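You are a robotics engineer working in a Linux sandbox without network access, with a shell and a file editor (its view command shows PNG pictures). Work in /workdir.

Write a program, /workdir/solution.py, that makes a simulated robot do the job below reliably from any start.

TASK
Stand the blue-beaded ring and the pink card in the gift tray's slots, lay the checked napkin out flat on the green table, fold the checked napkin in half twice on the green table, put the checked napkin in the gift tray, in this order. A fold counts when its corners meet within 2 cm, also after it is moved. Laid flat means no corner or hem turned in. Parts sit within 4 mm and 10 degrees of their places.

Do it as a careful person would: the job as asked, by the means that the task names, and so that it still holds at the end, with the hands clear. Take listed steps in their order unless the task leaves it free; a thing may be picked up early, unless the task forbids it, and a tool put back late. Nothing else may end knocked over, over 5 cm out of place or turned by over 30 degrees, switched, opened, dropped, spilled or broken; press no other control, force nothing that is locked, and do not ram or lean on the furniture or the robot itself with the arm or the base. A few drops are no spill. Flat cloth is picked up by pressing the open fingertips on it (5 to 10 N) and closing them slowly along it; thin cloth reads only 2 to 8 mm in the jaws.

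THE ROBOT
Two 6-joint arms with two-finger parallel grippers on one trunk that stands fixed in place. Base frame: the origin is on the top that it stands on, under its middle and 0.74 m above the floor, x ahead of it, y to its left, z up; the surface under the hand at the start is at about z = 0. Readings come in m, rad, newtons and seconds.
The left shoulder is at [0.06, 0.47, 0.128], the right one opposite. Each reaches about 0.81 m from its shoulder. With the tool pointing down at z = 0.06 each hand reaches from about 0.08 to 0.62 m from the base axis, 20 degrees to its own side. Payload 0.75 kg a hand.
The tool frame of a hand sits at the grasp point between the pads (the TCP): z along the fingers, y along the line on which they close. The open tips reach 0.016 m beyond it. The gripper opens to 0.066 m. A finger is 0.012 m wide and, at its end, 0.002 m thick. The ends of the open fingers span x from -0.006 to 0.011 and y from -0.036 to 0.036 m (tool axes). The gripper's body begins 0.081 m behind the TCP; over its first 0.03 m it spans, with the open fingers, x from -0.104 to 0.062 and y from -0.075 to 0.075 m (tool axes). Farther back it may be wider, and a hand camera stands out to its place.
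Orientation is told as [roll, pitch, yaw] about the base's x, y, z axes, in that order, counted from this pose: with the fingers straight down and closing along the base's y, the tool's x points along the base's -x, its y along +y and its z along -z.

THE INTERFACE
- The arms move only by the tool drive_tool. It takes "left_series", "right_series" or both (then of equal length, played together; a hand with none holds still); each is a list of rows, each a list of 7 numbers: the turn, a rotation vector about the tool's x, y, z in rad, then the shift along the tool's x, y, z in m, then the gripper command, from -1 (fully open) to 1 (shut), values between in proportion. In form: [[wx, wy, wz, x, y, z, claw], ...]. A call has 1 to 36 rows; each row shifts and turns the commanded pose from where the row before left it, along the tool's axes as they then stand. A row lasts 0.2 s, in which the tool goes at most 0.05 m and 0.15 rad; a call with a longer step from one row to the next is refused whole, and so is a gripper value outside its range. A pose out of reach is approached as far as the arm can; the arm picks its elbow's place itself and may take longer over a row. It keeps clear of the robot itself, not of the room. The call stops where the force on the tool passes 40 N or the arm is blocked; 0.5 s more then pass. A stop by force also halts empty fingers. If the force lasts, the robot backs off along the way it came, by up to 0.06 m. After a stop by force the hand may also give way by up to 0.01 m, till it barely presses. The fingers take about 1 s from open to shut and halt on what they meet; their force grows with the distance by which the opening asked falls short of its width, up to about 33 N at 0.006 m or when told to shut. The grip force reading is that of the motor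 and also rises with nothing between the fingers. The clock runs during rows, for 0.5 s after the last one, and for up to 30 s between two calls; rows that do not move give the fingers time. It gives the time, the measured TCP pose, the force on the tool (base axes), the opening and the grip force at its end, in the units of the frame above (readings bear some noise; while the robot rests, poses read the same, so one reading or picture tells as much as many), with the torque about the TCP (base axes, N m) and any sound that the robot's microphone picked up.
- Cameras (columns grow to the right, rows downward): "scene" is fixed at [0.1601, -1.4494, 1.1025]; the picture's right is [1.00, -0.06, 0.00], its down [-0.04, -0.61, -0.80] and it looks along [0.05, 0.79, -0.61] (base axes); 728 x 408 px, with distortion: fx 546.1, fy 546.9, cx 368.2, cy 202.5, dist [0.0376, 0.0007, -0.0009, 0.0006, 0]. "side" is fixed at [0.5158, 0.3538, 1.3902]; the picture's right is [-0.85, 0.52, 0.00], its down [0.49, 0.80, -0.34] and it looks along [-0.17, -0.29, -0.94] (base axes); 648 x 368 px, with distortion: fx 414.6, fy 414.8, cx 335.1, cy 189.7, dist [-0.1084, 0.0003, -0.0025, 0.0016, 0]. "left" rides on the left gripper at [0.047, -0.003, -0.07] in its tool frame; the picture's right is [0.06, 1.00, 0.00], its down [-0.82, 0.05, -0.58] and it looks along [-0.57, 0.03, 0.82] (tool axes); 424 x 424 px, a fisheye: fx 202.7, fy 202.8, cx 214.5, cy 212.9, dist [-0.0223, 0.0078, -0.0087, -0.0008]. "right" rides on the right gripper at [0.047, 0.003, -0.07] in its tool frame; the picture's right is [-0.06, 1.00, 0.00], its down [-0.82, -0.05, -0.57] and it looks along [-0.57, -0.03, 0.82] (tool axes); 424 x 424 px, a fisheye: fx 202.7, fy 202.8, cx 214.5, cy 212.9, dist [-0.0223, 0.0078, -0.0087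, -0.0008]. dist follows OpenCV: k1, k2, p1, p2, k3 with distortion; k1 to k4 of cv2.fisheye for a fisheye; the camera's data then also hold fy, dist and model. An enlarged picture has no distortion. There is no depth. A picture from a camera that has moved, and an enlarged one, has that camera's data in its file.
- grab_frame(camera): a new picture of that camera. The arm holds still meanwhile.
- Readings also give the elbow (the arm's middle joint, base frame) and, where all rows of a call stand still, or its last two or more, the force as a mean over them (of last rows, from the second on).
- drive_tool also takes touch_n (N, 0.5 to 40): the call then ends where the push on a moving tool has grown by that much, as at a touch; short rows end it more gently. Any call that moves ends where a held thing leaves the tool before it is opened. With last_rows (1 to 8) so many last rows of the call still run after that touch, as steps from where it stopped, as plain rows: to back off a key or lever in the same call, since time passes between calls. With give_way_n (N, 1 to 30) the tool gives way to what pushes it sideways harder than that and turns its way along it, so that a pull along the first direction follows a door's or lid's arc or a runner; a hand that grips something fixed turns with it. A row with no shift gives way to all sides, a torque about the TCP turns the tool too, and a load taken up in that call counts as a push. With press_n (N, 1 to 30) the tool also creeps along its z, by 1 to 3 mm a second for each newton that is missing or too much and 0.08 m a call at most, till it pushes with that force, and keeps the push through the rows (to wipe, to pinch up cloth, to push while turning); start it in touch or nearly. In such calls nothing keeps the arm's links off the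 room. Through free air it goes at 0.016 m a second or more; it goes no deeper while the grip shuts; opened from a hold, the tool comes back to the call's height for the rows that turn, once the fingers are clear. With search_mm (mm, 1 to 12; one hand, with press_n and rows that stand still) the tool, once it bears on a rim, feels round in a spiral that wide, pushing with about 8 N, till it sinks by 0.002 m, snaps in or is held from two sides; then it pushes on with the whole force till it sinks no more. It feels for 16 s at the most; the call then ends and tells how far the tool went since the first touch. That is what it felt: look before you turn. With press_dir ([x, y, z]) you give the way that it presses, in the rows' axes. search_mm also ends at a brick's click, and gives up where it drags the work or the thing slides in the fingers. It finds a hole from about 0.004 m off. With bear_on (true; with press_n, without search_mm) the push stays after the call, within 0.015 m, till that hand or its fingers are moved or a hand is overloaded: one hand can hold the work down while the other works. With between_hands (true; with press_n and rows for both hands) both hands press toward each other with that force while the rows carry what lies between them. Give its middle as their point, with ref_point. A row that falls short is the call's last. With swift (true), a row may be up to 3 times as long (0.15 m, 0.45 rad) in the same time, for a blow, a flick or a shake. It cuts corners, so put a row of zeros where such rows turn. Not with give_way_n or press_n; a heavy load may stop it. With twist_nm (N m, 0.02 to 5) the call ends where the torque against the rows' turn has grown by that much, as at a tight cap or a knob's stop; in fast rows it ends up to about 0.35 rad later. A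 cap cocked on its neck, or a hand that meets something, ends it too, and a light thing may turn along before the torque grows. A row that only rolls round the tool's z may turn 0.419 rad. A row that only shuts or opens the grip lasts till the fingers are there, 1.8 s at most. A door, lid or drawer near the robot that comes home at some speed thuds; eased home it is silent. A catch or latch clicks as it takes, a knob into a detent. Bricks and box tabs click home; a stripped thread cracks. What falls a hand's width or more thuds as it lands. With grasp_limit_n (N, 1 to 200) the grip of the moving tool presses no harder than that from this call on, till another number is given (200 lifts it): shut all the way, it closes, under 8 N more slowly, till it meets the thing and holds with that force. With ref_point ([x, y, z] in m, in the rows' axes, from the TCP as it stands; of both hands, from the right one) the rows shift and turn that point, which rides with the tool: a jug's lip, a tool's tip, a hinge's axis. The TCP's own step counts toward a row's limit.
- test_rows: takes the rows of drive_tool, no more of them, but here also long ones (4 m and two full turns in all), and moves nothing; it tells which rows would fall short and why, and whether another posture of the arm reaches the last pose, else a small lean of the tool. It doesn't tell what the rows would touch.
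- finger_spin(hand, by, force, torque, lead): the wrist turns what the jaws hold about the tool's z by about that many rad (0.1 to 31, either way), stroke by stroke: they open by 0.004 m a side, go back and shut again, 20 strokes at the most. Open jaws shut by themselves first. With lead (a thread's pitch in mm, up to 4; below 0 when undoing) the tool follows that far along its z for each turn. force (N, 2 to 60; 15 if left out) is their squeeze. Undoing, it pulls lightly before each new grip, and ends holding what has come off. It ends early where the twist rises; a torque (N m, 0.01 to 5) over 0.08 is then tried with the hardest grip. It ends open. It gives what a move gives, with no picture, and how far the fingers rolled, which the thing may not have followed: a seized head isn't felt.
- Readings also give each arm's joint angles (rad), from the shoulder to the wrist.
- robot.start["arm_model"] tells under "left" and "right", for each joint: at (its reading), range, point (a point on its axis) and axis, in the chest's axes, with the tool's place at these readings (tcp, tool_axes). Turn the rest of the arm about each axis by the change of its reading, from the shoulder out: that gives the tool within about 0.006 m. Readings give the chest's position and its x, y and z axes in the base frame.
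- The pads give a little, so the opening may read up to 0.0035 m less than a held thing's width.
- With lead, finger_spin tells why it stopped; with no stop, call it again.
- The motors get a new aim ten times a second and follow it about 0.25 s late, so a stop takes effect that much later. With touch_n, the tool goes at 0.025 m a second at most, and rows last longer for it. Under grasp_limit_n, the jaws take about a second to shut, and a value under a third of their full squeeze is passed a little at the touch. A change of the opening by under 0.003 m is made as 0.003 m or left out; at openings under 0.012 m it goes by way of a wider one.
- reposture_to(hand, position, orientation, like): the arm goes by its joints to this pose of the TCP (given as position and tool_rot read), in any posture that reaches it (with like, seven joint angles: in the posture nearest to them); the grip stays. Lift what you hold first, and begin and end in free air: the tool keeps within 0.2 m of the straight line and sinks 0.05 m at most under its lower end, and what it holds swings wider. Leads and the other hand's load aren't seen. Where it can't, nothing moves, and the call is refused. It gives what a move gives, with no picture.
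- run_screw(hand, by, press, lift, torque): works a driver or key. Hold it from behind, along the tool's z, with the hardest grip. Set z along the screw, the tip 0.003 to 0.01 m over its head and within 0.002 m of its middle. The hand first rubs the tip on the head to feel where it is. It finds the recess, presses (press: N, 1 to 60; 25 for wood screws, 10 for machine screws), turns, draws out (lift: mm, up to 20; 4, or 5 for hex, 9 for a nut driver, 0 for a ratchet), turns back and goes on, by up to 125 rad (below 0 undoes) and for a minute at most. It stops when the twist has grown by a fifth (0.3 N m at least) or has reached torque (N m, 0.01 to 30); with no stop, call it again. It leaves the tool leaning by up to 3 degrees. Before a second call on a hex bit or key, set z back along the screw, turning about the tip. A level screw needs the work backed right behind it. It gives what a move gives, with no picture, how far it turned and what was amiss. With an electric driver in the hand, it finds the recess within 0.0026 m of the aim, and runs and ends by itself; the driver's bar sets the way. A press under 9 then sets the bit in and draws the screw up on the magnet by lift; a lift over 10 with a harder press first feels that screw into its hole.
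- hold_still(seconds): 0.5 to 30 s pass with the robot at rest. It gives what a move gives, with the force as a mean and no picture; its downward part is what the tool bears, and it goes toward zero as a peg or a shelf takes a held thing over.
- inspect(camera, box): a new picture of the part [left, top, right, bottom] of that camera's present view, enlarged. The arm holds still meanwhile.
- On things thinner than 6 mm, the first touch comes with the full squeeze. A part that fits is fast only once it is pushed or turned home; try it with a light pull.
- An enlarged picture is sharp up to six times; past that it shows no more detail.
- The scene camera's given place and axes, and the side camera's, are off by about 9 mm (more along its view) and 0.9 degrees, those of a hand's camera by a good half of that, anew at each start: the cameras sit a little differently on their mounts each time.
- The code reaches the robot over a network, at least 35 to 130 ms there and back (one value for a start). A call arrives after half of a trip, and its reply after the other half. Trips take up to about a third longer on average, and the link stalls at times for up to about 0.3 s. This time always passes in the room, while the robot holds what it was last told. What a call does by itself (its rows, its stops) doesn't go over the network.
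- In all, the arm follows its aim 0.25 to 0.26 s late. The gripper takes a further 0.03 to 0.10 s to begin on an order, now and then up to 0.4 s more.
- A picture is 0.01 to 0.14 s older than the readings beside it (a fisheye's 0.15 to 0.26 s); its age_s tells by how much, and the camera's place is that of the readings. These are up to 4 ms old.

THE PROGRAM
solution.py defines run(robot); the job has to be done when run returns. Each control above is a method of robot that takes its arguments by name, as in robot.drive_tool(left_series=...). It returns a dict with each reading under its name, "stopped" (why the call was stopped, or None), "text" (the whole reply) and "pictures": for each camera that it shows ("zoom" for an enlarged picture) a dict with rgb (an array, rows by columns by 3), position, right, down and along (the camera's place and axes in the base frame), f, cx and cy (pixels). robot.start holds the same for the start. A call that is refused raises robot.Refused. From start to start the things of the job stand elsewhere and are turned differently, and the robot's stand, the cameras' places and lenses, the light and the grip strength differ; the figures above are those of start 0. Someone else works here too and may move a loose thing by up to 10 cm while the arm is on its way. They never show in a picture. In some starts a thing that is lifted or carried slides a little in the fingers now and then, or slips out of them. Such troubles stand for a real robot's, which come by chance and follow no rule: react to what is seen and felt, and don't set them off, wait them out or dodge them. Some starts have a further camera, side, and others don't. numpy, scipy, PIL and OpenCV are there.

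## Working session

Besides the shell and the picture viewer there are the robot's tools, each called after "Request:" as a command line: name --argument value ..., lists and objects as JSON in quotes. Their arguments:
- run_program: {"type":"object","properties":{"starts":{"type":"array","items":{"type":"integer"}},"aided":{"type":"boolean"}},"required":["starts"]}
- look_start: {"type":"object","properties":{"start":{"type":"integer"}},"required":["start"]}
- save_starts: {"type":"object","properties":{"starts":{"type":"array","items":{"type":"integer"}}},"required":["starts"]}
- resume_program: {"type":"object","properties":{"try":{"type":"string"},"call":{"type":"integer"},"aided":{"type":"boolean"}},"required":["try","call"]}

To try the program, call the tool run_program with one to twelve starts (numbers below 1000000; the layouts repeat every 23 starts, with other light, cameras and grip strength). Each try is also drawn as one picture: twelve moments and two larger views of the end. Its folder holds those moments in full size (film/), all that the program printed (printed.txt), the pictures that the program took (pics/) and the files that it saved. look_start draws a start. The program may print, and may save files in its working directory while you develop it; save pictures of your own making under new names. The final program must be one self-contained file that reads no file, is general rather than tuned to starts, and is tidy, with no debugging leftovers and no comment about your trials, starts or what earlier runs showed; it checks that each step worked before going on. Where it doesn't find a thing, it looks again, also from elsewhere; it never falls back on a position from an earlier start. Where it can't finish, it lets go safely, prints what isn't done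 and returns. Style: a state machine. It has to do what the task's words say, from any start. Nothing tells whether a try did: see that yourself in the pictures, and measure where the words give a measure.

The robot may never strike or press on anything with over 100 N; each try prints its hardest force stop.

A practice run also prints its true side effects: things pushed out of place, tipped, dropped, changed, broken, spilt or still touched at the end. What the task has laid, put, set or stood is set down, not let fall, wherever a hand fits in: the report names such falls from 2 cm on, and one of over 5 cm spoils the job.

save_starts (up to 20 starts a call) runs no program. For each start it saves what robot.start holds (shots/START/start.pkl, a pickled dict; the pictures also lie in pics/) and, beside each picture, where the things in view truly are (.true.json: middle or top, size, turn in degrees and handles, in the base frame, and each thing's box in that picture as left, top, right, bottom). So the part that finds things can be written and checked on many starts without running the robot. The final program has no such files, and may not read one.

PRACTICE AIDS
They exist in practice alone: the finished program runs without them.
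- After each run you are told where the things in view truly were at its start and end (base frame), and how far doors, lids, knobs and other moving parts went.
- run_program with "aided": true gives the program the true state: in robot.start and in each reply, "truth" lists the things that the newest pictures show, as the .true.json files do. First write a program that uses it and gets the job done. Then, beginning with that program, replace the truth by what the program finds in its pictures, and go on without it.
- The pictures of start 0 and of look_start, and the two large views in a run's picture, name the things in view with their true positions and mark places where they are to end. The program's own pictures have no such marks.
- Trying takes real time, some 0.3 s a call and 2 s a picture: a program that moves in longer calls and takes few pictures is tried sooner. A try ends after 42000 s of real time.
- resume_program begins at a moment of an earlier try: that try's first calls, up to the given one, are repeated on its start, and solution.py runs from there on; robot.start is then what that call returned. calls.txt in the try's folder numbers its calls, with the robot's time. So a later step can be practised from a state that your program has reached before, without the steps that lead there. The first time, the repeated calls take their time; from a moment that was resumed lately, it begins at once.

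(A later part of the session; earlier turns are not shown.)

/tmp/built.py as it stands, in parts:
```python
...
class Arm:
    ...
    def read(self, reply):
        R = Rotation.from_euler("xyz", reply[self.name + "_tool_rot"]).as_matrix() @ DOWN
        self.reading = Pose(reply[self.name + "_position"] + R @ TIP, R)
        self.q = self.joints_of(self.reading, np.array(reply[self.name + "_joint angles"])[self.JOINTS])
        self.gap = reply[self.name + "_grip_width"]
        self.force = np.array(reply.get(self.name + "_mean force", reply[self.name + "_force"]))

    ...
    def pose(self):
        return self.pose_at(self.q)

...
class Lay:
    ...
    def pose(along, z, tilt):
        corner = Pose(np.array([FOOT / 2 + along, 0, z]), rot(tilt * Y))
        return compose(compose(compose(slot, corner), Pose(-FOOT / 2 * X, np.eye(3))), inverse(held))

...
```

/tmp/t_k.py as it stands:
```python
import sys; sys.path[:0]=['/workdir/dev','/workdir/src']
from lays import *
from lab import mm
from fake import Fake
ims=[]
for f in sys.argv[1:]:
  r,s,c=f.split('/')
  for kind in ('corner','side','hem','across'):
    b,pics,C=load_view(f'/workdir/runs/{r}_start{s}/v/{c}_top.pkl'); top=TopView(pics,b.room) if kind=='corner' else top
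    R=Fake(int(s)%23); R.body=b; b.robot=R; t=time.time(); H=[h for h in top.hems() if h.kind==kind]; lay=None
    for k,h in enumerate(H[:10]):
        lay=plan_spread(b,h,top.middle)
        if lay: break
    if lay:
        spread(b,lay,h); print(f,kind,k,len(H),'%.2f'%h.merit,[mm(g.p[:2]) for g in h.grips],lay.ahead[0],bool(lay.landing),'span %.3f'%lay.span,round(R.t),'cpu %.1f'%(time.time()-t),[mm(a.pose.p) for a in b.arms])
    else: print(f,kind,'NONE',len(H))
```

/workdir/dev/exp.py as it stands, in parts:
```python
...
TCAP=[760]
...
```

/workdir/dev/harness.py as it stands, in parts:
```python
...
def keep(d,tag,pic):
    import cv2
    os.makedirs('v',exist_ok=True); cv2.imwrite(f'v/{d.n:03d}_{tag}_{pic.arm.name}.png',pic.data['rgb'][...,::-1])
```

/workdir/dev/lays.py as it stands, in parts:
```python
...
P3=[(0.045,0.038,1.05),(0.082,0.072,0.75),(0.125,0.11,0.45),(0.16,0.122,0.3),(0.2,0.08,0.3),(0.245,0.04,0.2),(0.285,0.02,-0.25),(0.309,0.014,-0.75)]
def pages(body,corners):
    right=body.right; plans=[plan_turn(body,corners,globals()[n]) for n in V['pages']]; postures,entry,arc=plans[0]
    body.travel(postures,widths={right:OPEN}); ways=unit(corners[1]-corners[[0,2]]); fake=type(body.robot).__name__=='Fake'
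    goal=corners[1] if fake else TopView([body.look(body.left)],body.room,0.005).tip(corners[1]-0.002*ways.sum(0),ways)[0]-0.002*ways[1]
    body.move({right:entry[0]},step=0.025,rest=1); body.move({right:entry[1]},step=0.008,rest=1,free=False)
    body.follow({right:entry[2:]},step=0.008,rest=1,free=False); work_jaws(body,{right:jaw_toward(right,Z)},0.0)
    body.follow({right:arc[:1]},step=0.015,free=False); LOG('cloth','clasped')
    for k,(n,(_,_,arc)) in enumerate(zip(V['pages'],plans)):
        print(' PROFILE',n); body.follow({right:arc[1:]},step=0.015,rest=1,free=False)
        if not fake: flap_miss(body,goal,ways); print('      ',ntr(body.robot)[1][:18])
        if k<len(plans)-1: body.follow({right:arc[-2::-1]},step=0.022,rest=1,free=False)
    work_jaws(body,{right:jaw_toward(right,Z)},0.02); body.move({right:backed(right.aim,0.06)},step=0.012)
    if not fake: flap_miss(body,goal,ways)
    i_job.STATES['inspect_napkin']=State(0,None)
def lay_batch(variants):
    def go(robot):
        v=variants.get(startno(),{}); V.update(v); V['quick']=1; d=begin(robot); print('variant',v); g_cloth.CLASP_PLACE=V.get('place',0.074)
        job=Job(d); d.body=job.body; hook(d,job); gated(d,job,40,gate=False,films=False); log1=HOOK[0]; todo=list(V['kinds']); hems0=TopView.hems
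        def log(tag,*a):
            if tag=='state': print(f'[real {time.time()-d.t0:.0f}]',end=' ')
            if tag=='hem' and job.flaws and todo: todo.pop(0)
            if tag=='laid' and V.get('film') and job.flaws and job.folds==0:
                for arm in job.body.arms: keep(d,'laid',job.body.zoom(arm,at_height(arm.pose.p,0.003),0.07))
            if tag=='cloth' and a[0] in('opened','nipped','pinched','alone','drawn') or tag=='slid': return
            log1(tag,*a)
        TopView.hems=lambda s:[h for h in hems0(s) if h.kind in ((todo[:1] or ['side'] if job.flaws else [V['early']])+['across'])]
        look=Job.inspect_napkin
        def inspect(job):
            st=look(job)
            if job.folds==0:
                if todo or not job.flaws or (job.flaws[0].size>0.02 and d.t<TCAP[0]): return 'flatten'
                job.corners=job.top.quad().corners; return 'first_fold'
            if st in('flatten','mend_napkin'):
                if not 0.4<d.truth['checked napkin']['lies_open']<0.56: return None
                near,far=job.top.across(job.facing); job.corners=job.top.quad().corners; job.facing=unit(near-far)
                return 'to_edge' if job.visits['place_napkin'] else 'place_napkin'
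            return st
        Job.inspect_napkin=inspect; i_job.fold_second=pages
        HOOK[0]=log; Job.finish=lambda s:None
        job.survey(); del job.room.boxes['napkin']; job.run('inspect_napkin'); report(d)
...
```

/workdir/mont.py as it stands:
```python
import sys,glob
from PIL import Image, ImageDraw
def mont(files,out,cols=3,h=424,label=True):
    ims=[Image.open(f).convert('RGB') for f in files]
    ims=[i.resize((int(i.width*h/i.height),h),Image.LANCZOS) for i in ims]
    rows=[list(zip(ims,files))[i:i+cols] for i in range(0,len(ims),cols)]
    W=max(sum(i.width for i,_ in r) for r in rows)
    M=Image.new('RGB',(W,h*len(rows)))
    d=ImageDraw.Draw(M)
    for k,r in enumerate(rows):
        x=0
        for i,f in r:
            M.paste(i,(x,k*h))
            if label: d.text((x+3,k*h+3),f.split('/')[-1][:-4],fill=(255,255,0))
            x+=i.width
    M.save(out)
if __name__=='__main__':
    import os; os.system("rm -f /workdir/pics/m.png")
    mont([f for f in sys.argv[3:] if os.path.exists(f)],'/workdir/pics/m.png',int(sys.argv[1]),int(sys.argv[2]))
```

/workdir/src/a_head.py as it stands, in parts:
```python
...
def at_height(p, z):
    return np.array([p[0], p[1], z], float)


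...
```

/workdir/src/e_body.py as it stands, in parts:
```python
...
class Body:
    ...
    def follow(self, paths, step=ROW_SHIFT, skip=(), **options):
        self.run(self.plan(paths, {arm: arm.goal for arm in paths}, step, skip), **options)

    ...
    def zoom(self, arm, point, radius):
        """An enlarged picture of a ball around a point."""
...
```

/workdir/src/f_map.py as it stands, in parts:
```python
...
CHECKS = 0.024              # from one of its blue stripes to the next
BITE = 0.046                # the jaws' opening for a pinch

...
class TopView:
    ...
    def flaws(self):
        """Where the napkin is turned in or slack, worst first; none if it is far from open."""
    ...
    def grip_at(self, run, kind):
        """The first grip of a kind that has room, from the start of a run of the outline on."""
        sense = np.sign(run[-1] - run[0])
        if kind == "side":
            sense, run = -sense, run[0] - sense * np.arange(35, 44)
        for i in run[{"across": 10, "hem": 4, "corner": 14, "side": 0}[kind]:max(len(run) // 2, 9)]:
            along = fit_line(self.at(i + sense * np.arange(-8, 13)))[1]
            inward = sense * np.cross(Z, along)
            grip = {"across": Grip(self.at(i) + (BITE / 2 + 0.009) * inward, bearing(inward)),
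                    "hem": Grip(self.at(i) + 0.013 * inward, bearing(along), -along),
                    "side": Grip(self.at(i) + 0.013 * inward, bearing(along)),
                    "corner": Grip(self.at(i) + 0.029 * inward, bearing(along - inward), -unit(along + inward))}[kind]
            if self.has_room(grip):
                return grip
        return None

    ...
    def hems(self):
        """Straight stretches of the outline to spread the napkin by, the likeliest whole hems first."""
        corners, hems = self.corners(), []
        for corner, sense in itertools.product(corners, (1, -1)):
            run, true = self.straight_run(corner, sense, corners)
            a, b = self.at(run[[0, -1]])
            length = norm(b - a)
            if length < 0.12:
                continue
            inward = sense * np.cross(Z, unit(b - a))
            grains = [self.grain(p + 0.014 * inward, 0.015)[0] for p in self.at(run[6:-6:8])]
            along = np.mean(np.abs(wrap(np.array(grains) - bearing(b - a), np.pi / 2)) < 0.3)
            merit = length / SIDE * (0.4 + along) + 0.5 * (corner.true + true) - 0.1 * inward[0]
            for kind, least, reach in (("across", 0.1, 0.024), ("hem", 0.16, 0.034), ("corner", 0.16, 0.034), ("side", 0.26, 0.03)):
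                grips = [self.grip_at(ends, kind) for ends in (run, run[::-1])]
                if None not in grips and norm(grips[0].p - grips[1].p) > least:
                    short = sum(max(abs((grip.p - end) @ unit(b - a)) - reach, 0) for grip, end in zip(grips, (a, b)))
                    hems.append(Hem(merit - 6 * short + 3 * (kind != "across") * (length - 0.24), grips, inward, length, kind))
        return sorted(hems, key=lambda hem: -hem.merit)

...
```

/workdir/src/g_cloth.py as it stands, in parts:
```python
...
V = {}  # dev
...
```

```bash
cd /workdir; cp -r src bak/src_102; python - <<'E'
s=open('/workdir/dev/lays.py').read()
i=s.index('P1=['); j=s.index('def pages')
s=s[:i]+'''H=[(0.045,0.038,1.05),(0.082,0.072,0.75),(0.128,0.115,0.45)]
P1=H+[(0.172,0.132,0.3),(0.22,0.09,0.2),(0.262,0.048,0.1),(0.294,0.022,-0.25),(0.309,0.014,-0.75)]
P2=H+[(0.18,0.139,0.1),(0.257,0.113,-0.1),(0.29,0.055,-0.1),(0.304,0.017,-0.2),(0.309,0.014,-0.75)]
P3=H+[(0.16,0.122,0.35),(0.2,0.08,0.35),(0.245,0.04,0.35),(0.29,0.017,0.2),(0.309,0.014,-0.75)]
'''+s[j:]
s=s.replace("print(' PROFILE',n); body.follow({right:arc[1:]},step=0.015,rest=1,free=False)","""print(' PROFILE',n); body.follow({right:arc[1:6]},step=0.015,rest=1,free=False)
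        if not fake: keep(body.robot,n+'a',body.zoom(body.left,at_height(right.pose.p,0.03),0.12)); print('      mid',*[(((c-goal)@ways.T*1e3).round().astype(int),int(c[2]*1e3)) for c in ntr(body.robot)[0] if c[2]>0.008])
        body.follow({right:arc[6:]},step=0.015,rest=1,free=False)
        if not fake: keep(body.robot,n+'b',body.zoom(body.left,at_height(right.pose.p,0.01),0.12))""")
s=s.replace("(todo[:1] or ['side'] if job.flaws else [V['early']])+['across']","['hem','across']")
s=s.replace("if todo or not job.flaws or (job.flaws[0].size>0.02 and d.t<TCAP[0]): return 'flatten'","if not job.flaws or job.flaws[0].size>(0.015 if d.t<TCAP[0]-60 else 0.03): return 'flatten'")
s=s.replace("todo=list(V['kinds'])","todo=[]")
open('/workdir/dev/lays.py','w').write(s)
s=open('/workdir/src/f_map.py').read()
s=s.replace('''{"across": 10, "hem": 4, "corner": 14, "side": 0}[kind]''','''{"across": 10, "hem": OFF[0], "corner": 14, "side": 0}[kind]''').replace('BITE = 0.046 ','OFF = [4]\nBITE = 0.046 ').replace('("hem", 0.16, 0.034), ("corner", 0.16, 0.034), ("side", 0.26, 0.03))','("hem", 0.16, max(0.034, OFF[0] * 0.002 + 0.004)))')
open('/workdir/src/f_map.py','w').write(s)
s=open('/workdir/dev/lays.py').read()
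s=s.replace("g_cloth.CLASP_PLACE=V.get('place',0.074)","g_cloth.CLASP_PLACE=V.get('place',0.074); OFF[0]=V.get('off',4)")
open('/workdir/dev/lays.py','w').write(s)
E
python /tmp/t_pages.py 2>&1 | grep -E 'page|PROF|trouble|Error' | tr '\n' ';'; sed -i "s/for kind in ('corner','side','hem','across')/for kind in ('hem',)/; s/if kind=='corner' else top/if 1 else top; OFF[0]=21/" /tmp/t_k.py; python /tmp/t_k.py 099/83/100 099/95/065
cat > solution.py <<'E'
import sys; sys.path[:0]=['/workdir/dev','/workdir/src']
from lays import *
TCAP[0]=340
run=lay_batch({
94:{'pages':['P1','P2','P3','P0'],'place':0.082,'off':21},
95:{'pages':['P3','P2','P1','P0'],'place':0.082,'off':4},
83:{'pages':['P2','P1','P3','P0'],'place':0.082,'off':21},
98:{'pages':['P3','P1','P0','P2'],'place':0.074,'off':21},
79:{'pages':['P1','P3','P0','P2'],'place':0.074,'off':4},
78:{'pages':['P2','P3','P0','P1'],'place':0.074,'off':21}})
E
```

```text
page 0.1 1 0.1 0.029;page 0.1 1 0.1 0.029;page 0.1 1 0.1 0.029;page 0.1 1 0.1 0.029; PROFILE P0; PROFILE P1; PROFILE P2; PROFILE P3;page 0.1 1 0.1 0.029;page 0.1 1 0.1 0.029;page 0.1 1 0.1 0.029;page 0.1 1 0.1 0.029; PROFILE P0; PROFILE P1; PROFILE P2; PROFILE P3;099/83/100 hem 2 8 2.48 ['[ 226 -127]', '[ 476 -130]'] -1.0 True span 0.205 32 cpu 15.9 ['[185 153  91]', '[ 187 -113   91]']
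099/95/065 hem 0 4 2.55 ['[288  -8]', '[ 489 -160]'] -1.0 True span 0.207 30 cpu 0.9 ['[187 152  91]', '[ 187 -112   91]']
```

Request:
run_program --starts '[94,95,83,98,79,78]' --aided true

```text
start 94: the program ran to its end; ended at 378 s after 164 calls; force stops 0; side effects: none; picture: runs/103_start94/film.png
truly, at the start (base frame, m): blue-beaded ring middle [0.136, 0.321, 0.038], turned 77.0 degrees; pink card middle [0.299, 0.45, 0.038], turned -67.0 degrees; checked napkin middle [0.389, 0.273, 0.025], its own corners [[0.284, 0.302, 0.005], [0.357, 0.208, 0.001], [0.349, 0.209, 0.018], [0.477, 0.368, 0.001]], 22% lying open; green table top [0.33, 0.005, 0.0], turned -90.0 degrees; gift tray top [0.305, -0.33, 0.005], turned -90.0 degrees; card stand middle [0.3, 0.45, 0.013], turned -67.0 degrees; ring block middle [0.21, 0.275, 0.015], turned -90.0 degrees; gift tray middle [0.33, -0.33, 0.016], turned -90.0 degrees
truly, at the end (base frame, m): blue-beaded ring middle [0.136, 0.321, 0.038], turned 77.0 degrees; pink card middle [0.299, 0.45, 0.038], turned -67.0 degrees; checked napkin middle [0.383, 0.006, 0.008], its own corners [[0.287, -0.099, 0.001], [0.45, -0.064, 0.014], [0.501, 0.168, 0.001], [0.223, 0.115, 0.026]], 61% lying open; green table top [0.33, 0.005, 0.0], turned -90.0 degrees; gift tray top [0.305, -0.33, 0.005], turned -90.0 degrees; ring block middle [0.21, 0.275, 0.015], turned -90.0 degrees; gift tray middle [0.33, -0.33, 0.016], turned -90.0 degrees; card stand middle [0.3, 0.45, 0.013], turned -67.0 degrees

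start 95: the program ran to its end; ended at 424 s after 186 calls; force stops 0; side effects: none; picture: runs/103_start95/film.png
truly, at the start (base frame, m): blue-beaded ring middle [0.13, 0.253, 0.038], turned 119.0 degrees; pink card middle [0.211, 0.435, 0.038], turned -80.0 degrees; checked napkin middle [0.406, 0.308, 0.025], its own corners [[0.299, 0.316, 0.018], [0.372, 0.226, 0.001], [0.402, 0.239, 0.015], [0.446, 0.439, 0.005]], 20% lying open; green table top [0.33, 0.005, 0.0], turned -90.0 degrees; gift tray top [0.305, -0.33, 0.005], turned -90.0 degrees; gift tray middle [0.33, -0.33, 0.016], turned -90.0 degrees; ring block middle [0.21, 0.275, 0.015], turned -90.0 degrees; card stand middle [0.212, 0.435, 0.013], turned -80.0 degrees; fretwork pane middle [0.142, -0.7, 0.053], turned 0.0 degrees; fretwork pane middle [0.142, -0.75, 0.053], turned 0.0 degrees; pink votive middle [0.28, -0.85, 0.03], turned -90.0 degrees; pane block middle [0.142, -0.775, 0.013], turned -90.0 degrees; fretwork pane middle [0.142, -0.8, 0.053], turned 0.0 degrees
truly, at the end (base frame, m): blue-beaded ring middle [0.13, 0.253, 0.038], turned 119.0 degrees; pink card middle [0.211, 0.435, 0.038], turned -80.0 degrees; checked napkin middle [0.145, -0.122, 0.003], its own corners [[0.23, -0.19, 0.016], [0.229, -0.189, 0.015], [0.244, -0.186, 0.002], [0.234, -0.186, 0.001]], 27% lying open; green table top [0.33, 0.005, 0.0], turned -90.0 degrees; gift tray top [0.305, -0.33, 0.005], turned -90.0 degrees; gift tray middle [0.33, -0.33, 0.016], turned -90.0 degrees; ring block middle [0.21, 0.275, 0.015], turned -90.0 degrees

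start 83: the program ran to its end; ended at 531 s after 240 calls; force stops 0; side effects: none; picture: runs/103_start83/film.png
truly, at the start (base frame, m): blue-beaded ring middle [0.122, 0.279, 0.038], turned -109.0 degrees; pink card middle [0.303, 0.461, 0.038], turned -98.0 degrees; checked napkin middle [0.378, 0.292, 0.024], its own corners [[0.292, 0.347, 0.001], [0.303, 0.234, 0.001], [0.319, 0.251, 0.008], [0.514, 0.358, 0.006]], 21% lying open; green table top [0.33, 0.005, 0.0], turned -90.0 degrees; gift tray top [0.305, -0.33, 0.005], turned -90.0 degrees; ring block middle [0.21, 0.275, 0.015], turned -90.0 degrees; card stand middle [0.305, 0.461, 0.013], turned -98.0 degrees; gift tray middle [0.33, -0.33, 0.016], turned -90.0 degrees
truly, at the end (base frame, m): blue-beaded ring middle [0.122, 0.279, 0.038], turned -109.0 degrees; pink card middle [0.303, 0.461, 0.038], turned -98.0 degrees; checked napkin middle [0.155, -0.124, 0.004], its own corners [[0.258, -0.181, 0.009], [0.154, -0.115, 0.003], [0.237, -0.183, 0.016], [0.226, -0.164, 0.001]], 26% lying open; green table top [0.33, 0.005, 0.0], turned -90.0 degrees; gift tray top [0.305, -0.33, 0.005], turned -90.0 degrees; gift tray middle [0.33, -0.33, 0.016], turned -90.0 degrees; ring block middle [0.21, 0.275, 0.015], turned -90.0 degrees

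start 98: the program ran to its end; ended at 380 s after 155 calls; force stops 0; side effects: none; picture: runs/103_start98/film.png
truly, at the start (base frame, m): blue-beaded ring middle [0.127, 0.292, 0.038], turned 159.0 degrees; pink card middle [0.236, 0.428, 0.038], turned -68.0 degrees; checked napkin middle [0.408, 0.293, 0.024], its own corners [[0.302, 0.297, 0.009], [0.389, 0.221, 0.001], [0.391, 0.221, 0.019], [0.433, 0.418, 0.003]], 19% lying open; green table top [0.33, 0.005, 0.0], turned -90.0 degrees; gift tray top [0.305, -0.33, 0.005], turned -90.0 degrees; gift tray middle [0.33, -0.33, 0.016], turned -90.0 degrees; ring block middle [0.21, 0.275, 0.015], turned -90.0 degrees; card stand middle [0.237, 0.429, 0.013], turned -68.0 degrees; fretwork pane middle [0.142, -0.7, 0.053], turned 0.0 degrees; fretwork pane middle [0.142, -0.75, 0.053], turned 0.0 degrees; pink votive middle [0.28, -0.85, 0.03], turned -90.0 degrees; pane block middle [0.142, -0.775, 0.013], turned -90.0 degrees; fretwork pane middle [0.142, -0.8, 0.053], turned 0.0 degrees
truly, at the end (base frame, m): blue-beaded ring middle [0.127, 0.292, 0.038], turned 159.0 degrees; pink card middle [0.236, 0.428, 0.038], turned -68.0 degrees; checked napkin middle [0.346, 0.013, 0.002], its own corners [[0.51, -0.168, 0.001], [0.227, -0.064, 0.001], [0.175, 0.188, 0.001], [0.499, 0.157, 0.001]], 94% lying open; green table top [0.33, 0.005, 0.0], turned -90.0 degrees; gift tray top [0.305, -0.33, 0.005], turned -90.0 degrees; ring block middle [0.21, 0.275, 0.015], turned -90.0 degrees; gift tray middle [0.33, -0.33, 0.016], turned -90.0 degrees; card stand middle [0.237, 0.429, 0.013], turned -68.0 degrees

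start 79: the program ran to its end; ended at 418 s after 190 calls; force stops 0; side effects: none; picture: runs/103_start79/film.png
truly, at the start (base frame, m): blue-beaded ring middle [0.138, 0.327, 0.038], turned 104.0 degrees; pink card middle [0.226, 0.39, 0.038], turned -91.0 degrees; checked napkin middle [0.428, 0.384, 0.025], its own corners [[0.331, 0.381, 0.003], [0.4, 0.299, 0.001], [0.395, 0.3, 0.001], [0.485, 0.504, 0.001]], 21% lying open; green table top [0.33, 0.005, 0.0], turned -90.0 degrees; gift tray top [0.305, -0.33, 0.005], turned -90.0 degrees; card stand middle [0.227, 0.39, 0.013], turned -91.0 degrees; ring block middle [0.21, 0.275, 0.015], turned -90.0 degrees; gift tray middle [0.33, -0.33, 0.016], turned -90.0 degrees
truly, at the end (base frame, m): blue-beaded ring middle [0.138, 0.327, 0.038], turned 104.0 degrees; pink card middle [0.226, 0.39, 0.038], turned -91.0 degrees; checked napkin middle [0.141, -0.123, 0.004], its own corners [[0.226, -0.172, 0.03], [0.226, -0.183, 0.004], [0.236, -0.187, 0.002], [0.24, -0.181, 0.001]], 26% lying open; green table top [0.33, 0.005, 0.0], turned -90.0 degrees; gift tray top [0.305, -0.33, 0.005], turned -90.0 degrees; gift tray middle [0.33, -0.33, 0.016], turned -90.0 degrees; ring block middle [0.21, 0.275, 0.015], turned -90.0 degrees

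start 78: the program ran to its end; ended at 362 s after 149 calls; force stops 0; side effects: none; picture: runs/103_start78/film.png
truly, at the start (base frame, m): blue-beaded ring middle [0.111, 0.293, 0.038], turned -3.0 degrees; pink card middle [0.261, 0.431, 0.038], turned -65.0 degrees; checked napkin middle [0.443, 0.343, 0.025], its own corners [[0.343, 0.37, 0.004], [0.403, 0.275, 0.001], [0.416, 0.253, 0.051], [0.519, 0.457, 0.002]], 23% lying open; green table top [0.33, 0.005, 0.0], turned -90.0 degrees; gift tray top [0.305, -0.33, 0.005], turned -90.0 degrees; ring block middle [0.21, 0.275, 0.015], turned -90.0 degrees; card stand middle [0.262, 0.431, 0.013], turned -65.0 degrees; gift tray middle [0.33, -0.33, 0.016], turned -90.0 degrees
truly, at the end (base frame, m): blue-beaded ring middle [0.111, 0.293, 0.038], turned -3.0 degrees; pink card middle [0.261, 0.431, 0.038], turned -65.0 degrees; checked napkin middle [0.334, 0.025, 0.003], its own corners [[0.478, -0.098, 0.002], [0.515, 0.172, 0.001], [0.174, 0.204, 0.001], [0.198, -0.078, 0.001]], 86% lying open; green table top [0.33, 0.005, 0.0], turned -90.0 degrees; gift tray top [0.305, -0.33, 0.005], turned -90.0 degrees; ring block middle [0.21, 0.275, 0.015], turned -90.0 degrees; gift tray middle [0.33, -0.33, 0.016], turned -90.0 degrees; card stand middle [0.262, 0.431, 0.013], turned -65.0 degrees
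```

```bash
cd /workdir; cat > dev/lsum.sh <<'E'
r=$1; shift
for d in runs/${r}_start*; do echo "== $d"; grep -E 'variant|flaws|held|hem |trail|MEND|FAIL|NAP|flatten:|first_fold|_fold:|napkin:|edge:' $d/out.txt | grep -v '^   at' | cut -c1-200 | sed -e 's/ *[0-9]* NAP area \(0\.[0-9]*\).*| open \([0-9.]*\) top [0-9]*\( pairs [0-9]* [0-9]*\)\?\( worst [0-9]*\)\?.*/open \2\3\4/' -e 's/\(flaws \[[^]]*\]\).*/\1/' -e 's/ *\([0-9]*\) \(hem [0-9.A-Z]*\).*/\2/' -e 's/ *[0-9]* trail.*/trail/' | tr '\n' ';' | sed 's/;hem/\n hem/g; s/;trail/\n trail/g; s/  */ /g' | cut -c1-260; echo; done
E
bash dev/lsum.sh 103; for d in runs/103_*; do echo == $d; grep -E 'PROFILE|mid |MISS|END' $d/out.txt | sed 's/array//g' | cut -c1-170; done
```

```text
== runs/103_start78
variant {'pages': ['P2', 'P3', 'P0', 'P1'], 'place': 0.074, 'off': 21};open 0.23
 trail; held 3;open 0.28
 hem 1.42H; held 3 0;open 0.56
 hem 2.11H; held 2 3;open 0.78
 hem 2.35H; held 3 0;open 0.78; flaws [26T 12 34 44]
 hem 2.29H; held 0 1;open 0.87; flaws [32 36 - 7T]
 hem 2.02H; held 3 0;open 0.83; flaws [19 - 6 6T]
 hem 2.26H; held 2 3;open 0.86; flaws [33 9 - 50T];

== runs/103_start79
variant {'pages': ['P1', 'P3', 'P0', 'P2'], 'place': 0.074, 'off': 4};open 0.21
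 trail; held 3;open 0.38
 hem 1.40A; held 0 1;open 0.67
 hem 2.03H; held 1 2;open 0.61
 hem 2.06H; held 3 0;open 0.94; flaws [5 10 - 10]
 hem 2.54H; held 1 2;open 0.99; flaws [- - - ^18];[real 1253] 119 t270 == first_fold;open 0.50 pairs 8 10;open 0.51 pairs 8 10;open 0.50 pairs 9 9;

== runs/103_start83
variant {'pages': ['P2', 'P1', 'P3', 'P0'], 'place': 0.082, 'off': 21};open 0.21
 trail; held 0;open 0.33
 trail; held 1; !! 60 ['stopped in row 4 (left hand): the held thing left the tool; the commanded pose is now the measured one'];flatten: stopped in row 4 (left hand): the held thing left the tool; the commanded pose is now the measured one;open 0.34
 hem 0.74A; held 1 0;open 0.62
 hem 1.93H; held 1 2;flatten: a pinch came up empty;open 0.63
 hem 1.90H; held 2 3;open 0.80
 hem 2.22H; held 1 0;open 0.87; flaws [- ^11 - 22T]
 hem 2.25H; held 2 1;open 0.73
 hem 2.45H; held 0 1;open 0.94; flaws [- - 5 19T];[real 1842] 170 t383 == first_fold;open 0.51 pairs 7 38;open 0.51 pairs 7 38;open 0.49 pairs 9 38;

== runs/103_start94
variant {'pages': ['P1', 'P2', 'P3', 'P0'], 'place': 0.082, 'off': 21};open 0.22
 trail; held 3;open 0.41
 trail; held 1;open 0.35
 hem 0.87A; held 0 1; !! 68 ['stopped in row 3 (left hand): the held thing left the tool; the commanded pose is now the measured one'];flatten: stopped in row 3 (left hand): the held thing left the tool; the commanded pose is now the measured one;open 0.33
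 hem 0.69A; held 0 1;open 0.54
 hem 1.46H; held 0 1;open 0.65
 hem 1.57H; held 3 2;open 0.80
 hem 1.88H; held 0 1;open 0.74
 hem 1.97H; held 1 2;open 0.61;

== runs/103_start95
variant {'pages': ['P3', 'P2', 'P1', 'P0'], 'place': 0.082, 'off': 4};open 0.20
 trail; held 2;open 0.28
 trail; held 0;open 0.35
 hem 1.16A; held 1 0;open 0.45
 hem 1.68H; held 3 2;open 0.70
 hem 2.22H; held 3 0;open 0.97; flaws [- 12T - -];[real 1329] 115 t278 == first_fold;open 0.50 pairs 10 27;open 0.50 pairs 10 27;open 0.48 pairs 10 26;

== runs/103_start98
variant {'pages': ['P3', 'P1', 'P0', 'P2'], 'place': 0.074, 'off': 21};open 0.19
 trail; held 2;open 0.31
 trail; held 2;flatten: a pinch came up empty;open 0.33
 trail; held 0;open 0.29
 trail; held 2;open 0.37
 hem 0.70A; held 3 1;open 0.41
 hem 1.14A; held 0 1;open 0.75
 hem 2.25H; held 3 2;open 0.93; flaws [- - - 49T]
 hem 2.23H; held 2 1;open 0.94; flaws [- - - 12T];

== runs/103_start78
END 362 calls 149 ring [111 293  38] y-3 t0 card [261 431  38] y-65 t2 stand [262 431  13] y-65 t0 block [210 275  15] y-90 t0 open 0.86 top 30
== runs/103_start79
 PROFILE P1
      mid (([-104,  -14]), 68) (([-52, -13]), 47)
 169 MISS [-3 -4] askew -1 plain 0.45 1.00 hand [-30 -71] | [-23 -12] z35 [-24  -8] z5 [-7  4] z1 [-2 -2] z1
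 PROFILE P3
      mid (([-133,  -20]), 49) (([-108,    0]), 50)
 175 MISS [-2 -2] askew -2 plain 0.41 1.00 hand [-30 -70] | [-24 -13] z40 [-18  -6] z5 [-5  3] z1 [ 0 -2] z1
 PROFILE P0
      mid (([-85, -10]), 74) (([-49, -15]), 38)
 181 MISS [-2  0] askew 1 plain 0.41 1.00 hand [-29 -69] | [-28 -12] z43 [-24  -5] z5 [-6  3] z1 [-1 -2] z1
 PROFILE P2
      mid (([-66, -11]), 79) (([-22, -19]), 46)
 187 MISS [ 0 -1] askew -1 plain 0.41 1.00 hand [-29 -71] | [-21 -13] z39 [-15  -9] z6 [-6  3] z2 [-1 -2] z1
 190 MISS [ 1 -4] askew -7 plain 0.40 1.00 hand [  2 -65] | [-13 -13] z30 [-15  -3] z4 [-6  3] z2 [-1 -2] z1
END 418 calls 190 ring [138 327  38] y104 t0 card [226 390  38] y-91 t2 stand [227 390  13] y-91 t0 block [210 275  15] y-90 t0 open 0.26 top 35 worst 33 [ 226 -172   30]
== runs/103_start83
 PROFILE P2
      mid (([ 1, -2]), 10) (([-69, -87]), 23) (([-33,   2]), 71)
 219 MISS [2 8] askew 6 plain 0.40 1.00 hand [-22 -74] | [5 0] z21 [-1 -2] z9 [-60 -76] z3 [-30 -25] z2
 PROFILE P1
      mid (([-2,  1]), 10) (([-87,   3]), 66)
 225 MISS [2 6] askew 1 plain 0.37 1.00 hand [-23 -74] | [-3  4] z23 [2 2] z9 [-62 -82] z3 [-25 -23] z1
 PROFILE P3
      mid (([1, 1]), 9) (([-134,  -18]), 32)
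 231 MISS [6 8] askew -1 plain 0.16 1.00 hand [-23 -73] | [-40 -11] z49 [-65 -82] z20 [29 15] z9 [  4 -12] z2
 PROFILE P0
      mid (([19,  6]), 9) (([-35,  -3]), 49)
 237 MISS [6 5] askew -5 plain 0.41 1.00 hand [-23 -73] | [2 3] z15 [21  6] z9 [-66 -84] z3 [ -6 -18] z1
 240 MISS [7 3] askew -5 plain 0.37 1.00 hand [ 11 -66] | [3 1] z16 [24  3] z9 [-65 -82] z3 [ -4 -20] z1
END 530 calls 240 ring [122 279  38] y-109 t0 card [303 461  38] y-98 t2 stand [305 461  13] y-98 t0 block [210 275  15] y-90 t0 open 0.26 top 25
== runs/103_start94
END 378 calls 164 ring [136 321  38] y77 t0 card [299 450  38] y-67 t2 stand [300 450  13] y-67 t0 block [210 275  15] y-90 t0 open 0.61 top 35
== runs/103_start95
 PROFILE P3
      mid (([-145,   -7]), 42) (([-120,  -17]), 27)
 165 MISS [-8  4] askew 3 plain 0.37 0.99 hand [-34 -73] | [-27   1] z26 [-42 -13] z11 [-3  1] z2 [-13  -1] z1
 PROFILE P2
      mid (([-72,   3]), 68) (([-64, -13]), 48)
 171 MISS [-7  6] askew 5 plain 0.50 0.99 hand [-34 -72] | [-25   3] z23 [-26 -12] z18 [-7  1] z3 [-17   0] z1
 PROFILE P1
      mid (([-106,    0]), 57) (([-110,  -17]), 43)
 177 MISS [-9  7] askew 7 plain 0.48 1.00 hand [-33 -72] | [-22   1] z25 [-33  -2] z17 [-8  1] z3 [-18   0] z1
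 PROFILE P0
      mid (([-55, -14]), 39) (([-69, -19]), 33)
 183 MISS [-8  7] askew 5 plain 0.51 0.99 hand [-33 -73] | [-27   3] z24 [-28  -4] z19 [-8  1] z3 [-18   0] z1
 186 MISS [-9  6] askew 3 plain 0.56 1.00 hand [ -1 -66] | [-23   3] z16 [-24   2] z15 [-8  1] z2 [-18   0] z1
END 423 calls 186 ring [130 253  38] y119 t0 card [211 435  38] y-80 t2 stand [212 435  13] y-80 t0 block [210 275  15] y-90 t0 open 0.27 top 18 worst 20 [ 230 -190   16]
== runs/103_start98
END 380 calls 155 ring [127 292  38] y159 t0 card [236 428  38] y-68 t2 stand [237 429  13] y-68 t0 block [210 275  15] y-90 t0 open 0.94 top 24
```

```bash
cd /workdir; ls runs/103_start79/v | tr '\n' ' '; python mont.py 4 380 runs/103_start79/v/*_P?a_left.png runs/103_start79/v/*_P?b_left.png runs/103_start95/v/*_P?b_left.png
```

```text
029_top.pkl 029_top.png 046_top.pkl 046_top.png 061_top.pkl 061_top.png 079_top.pkl 079_top.png 099_top.pkl 099_top.png 119_top.pkl 119_top.png 135_top.pkl 135_top.png 145_top.pkl 145_top.png 156_top.pkl 156_top.png 164_clasped_scene.png 166_P1a_left.png 168_P1b_left.png 169_miss.png 172_P3a_left.png 174_P3b_left.png 175_miss.png 178_P0a_left.png 180_P0b_left.png 181_miss.png 184_P2a_left.png 186_P2b_left.png 187_miss.png 190_miss.png 
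```

View /workdir/pics/m.png

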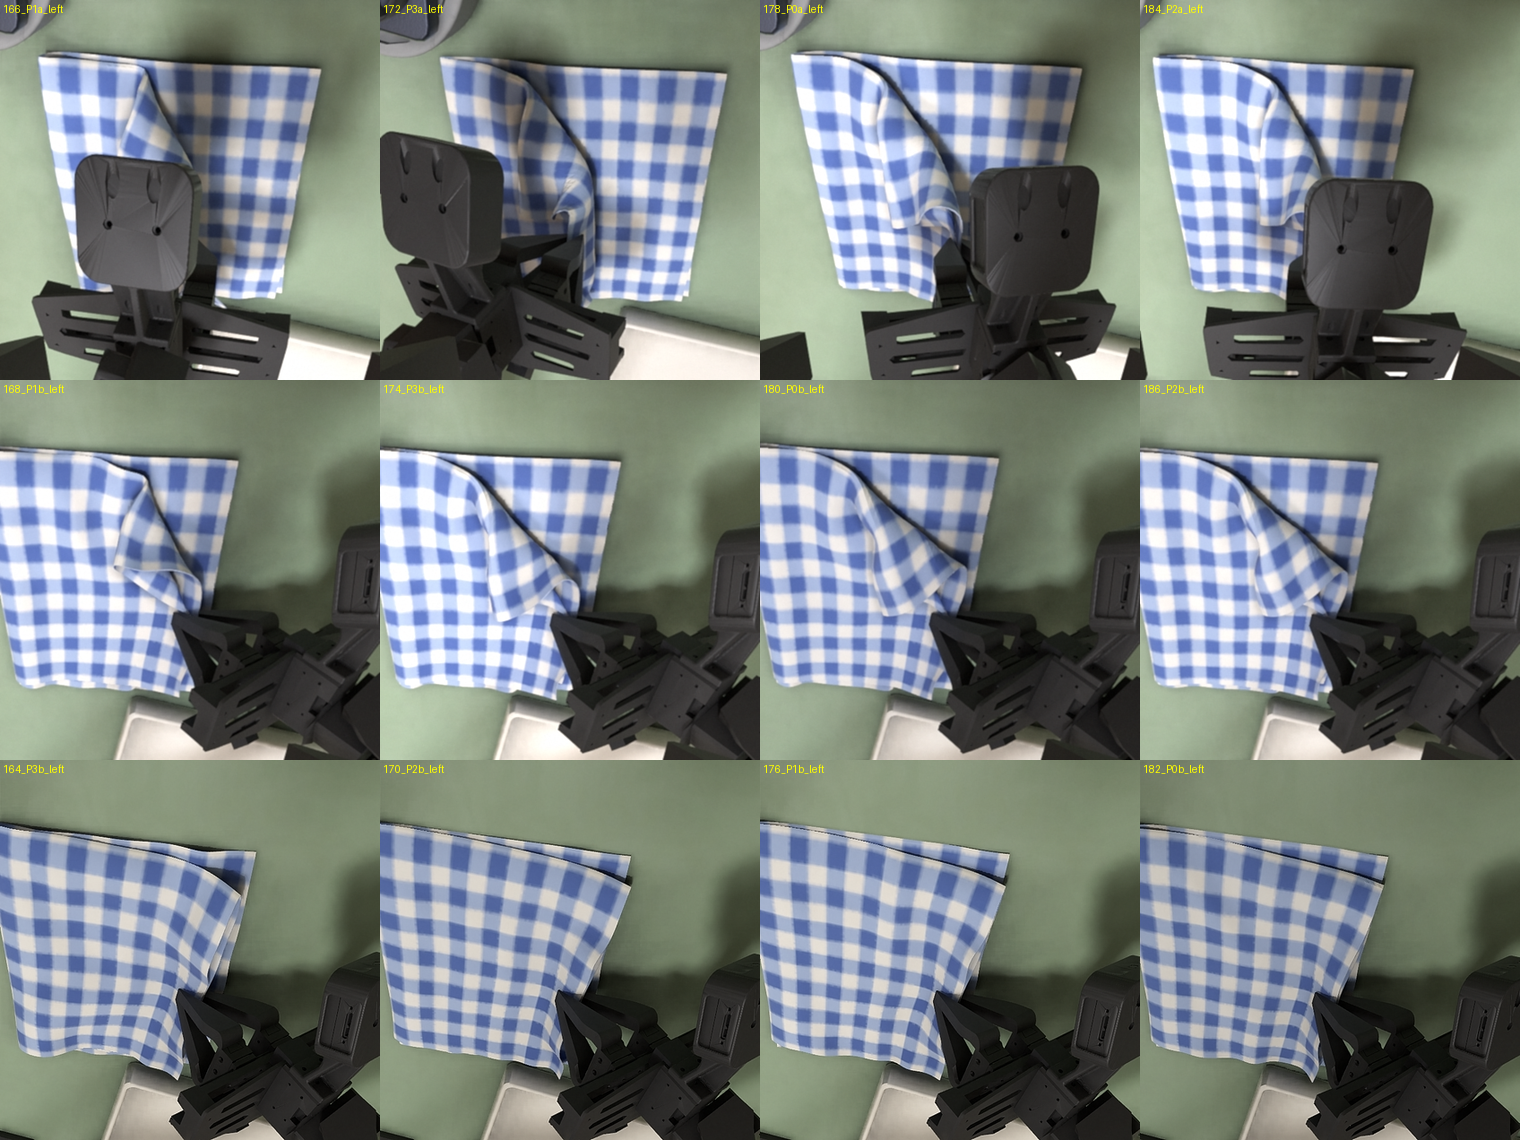

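```bash
cd /workdir; python mont.py 5 300 runs/087_start61/v/326_top.png runs/088_start61/v/323_top.png runs/089_start61/v/323_top.png runs/090_start72/v/448_top.png runs/090_start73/v/315_top.png runs/090_start74/v/433_top.png runs/090_start75/v/437_top.png runs/103_start83/v/*_P?b_left.png runs/103_start79/v/164_clasped_scene.png runs/103_start95/v/*_P3a_left.png runs/103_start95/v/*_P2a_left.png runs/103_start95/v/*_P0a_left.png; sed -n 1,60p src/e_body.py
```

```text
from d_calib import *

# ---------------------------------------------------------------------------- motion

ROW_SHIFT, ROW_TURN, ROWS = 0.038, 0.125, 36    # longest row that is planned, and rows in a call
CEILING = 0.075                                 # hands that travel keep above this
ARM_BASE = np.array([0.1, 0.08])                # radius and height of the room that an arm's base takes
MAST_FOOT = np.array([0.052, 0.1])              # and the foot of the robot's mast
NEAR_MISS = re.compile(r"\(row (\d+):[^)]*short by 0\.0(0[0-3]\d*)? m and 0\.0([0-6]\d*)? rad")     # a row that is passed over

Box = namedtuple("Box", "centre yaw size top")
Choice = namedtuple("Choice", "cost pose q")


def box_distance(box, points):
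    local = (points - at_height(box.centre, 0)) @ rot(box.yaw * Z)
    return outside(np.abs(local) - [box.size[0] / 2, box.size[1] / 2, box.top])


class Room:
    """What the arms have to keep clear of. Walls may rise from the table's far and left edges."""

    def __init__(self, shoulders):
        self.shoulders = shoulders
        self.table = np.array([0.0, 0.72, 0.57, 0.07, 0.6])
        self.frames, self.homes = {}, {}    # of the loose things: where they are, and where they were first grasped
        self.boxes = {"mast": Box(-0.02 * X, 0.0, (0.09, 0.045), 1.0)}

    def distance(self, points, skip=()):
        """How far points are from the walls and the things on the table."""
        gaps = [self.table[1 + k] - 0.005 - points @ heading(self.table[0] + k * np.pi / 2) for k in (0, 1)]
        gaps += [drum_distance(shoulder, ARM_BASE, points) for shoulder in self.shoulders]
        gaps += [drum_distance(0.0, MAST_FOOT, points)]
        return np.min(gaps + [box_distance(box, points) for name, box in self.boxes.items() if name not in skip], axis=0)

    def on_table(self, points):
        """How far points are inside the table's edges."""
        return np.min([self.table[1 + k] - points @ heading(self.table[0] + k * np.pi / 2) for k in range(4)], axis=0)

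    def gaps(self, balls, skip=()):
        """Least gap of an arm's balls to the room, and to the table, which its fingers may touch."""
        centres, radii = balls
        above = outside(np.stack([-self.on_table(centres), centres[:, 2]], -1))
        return (self.distance(centres, skip) - radii).min(), (above - radii)[:Arm.SOLID].min()

    def clearance(self, balls, skip=()):
        return min(self.gaps(balls, skip))


def gap_between(balls, others):
    return (norm(balls[0][:, None] - others[0]) - balls[1][:, None] - others[1]).min()


class Body:
    """Moves both arms by poses that the hands truly are to have, and takes pictures."""

    def __init__(self, robot):
        self.robot = robot
        self.left, self.right = self.arms = [Arm(robot.start, name) for name in ("left", "right")]
        self.room = Room([arm.shoulder for arm in self.arms])
```

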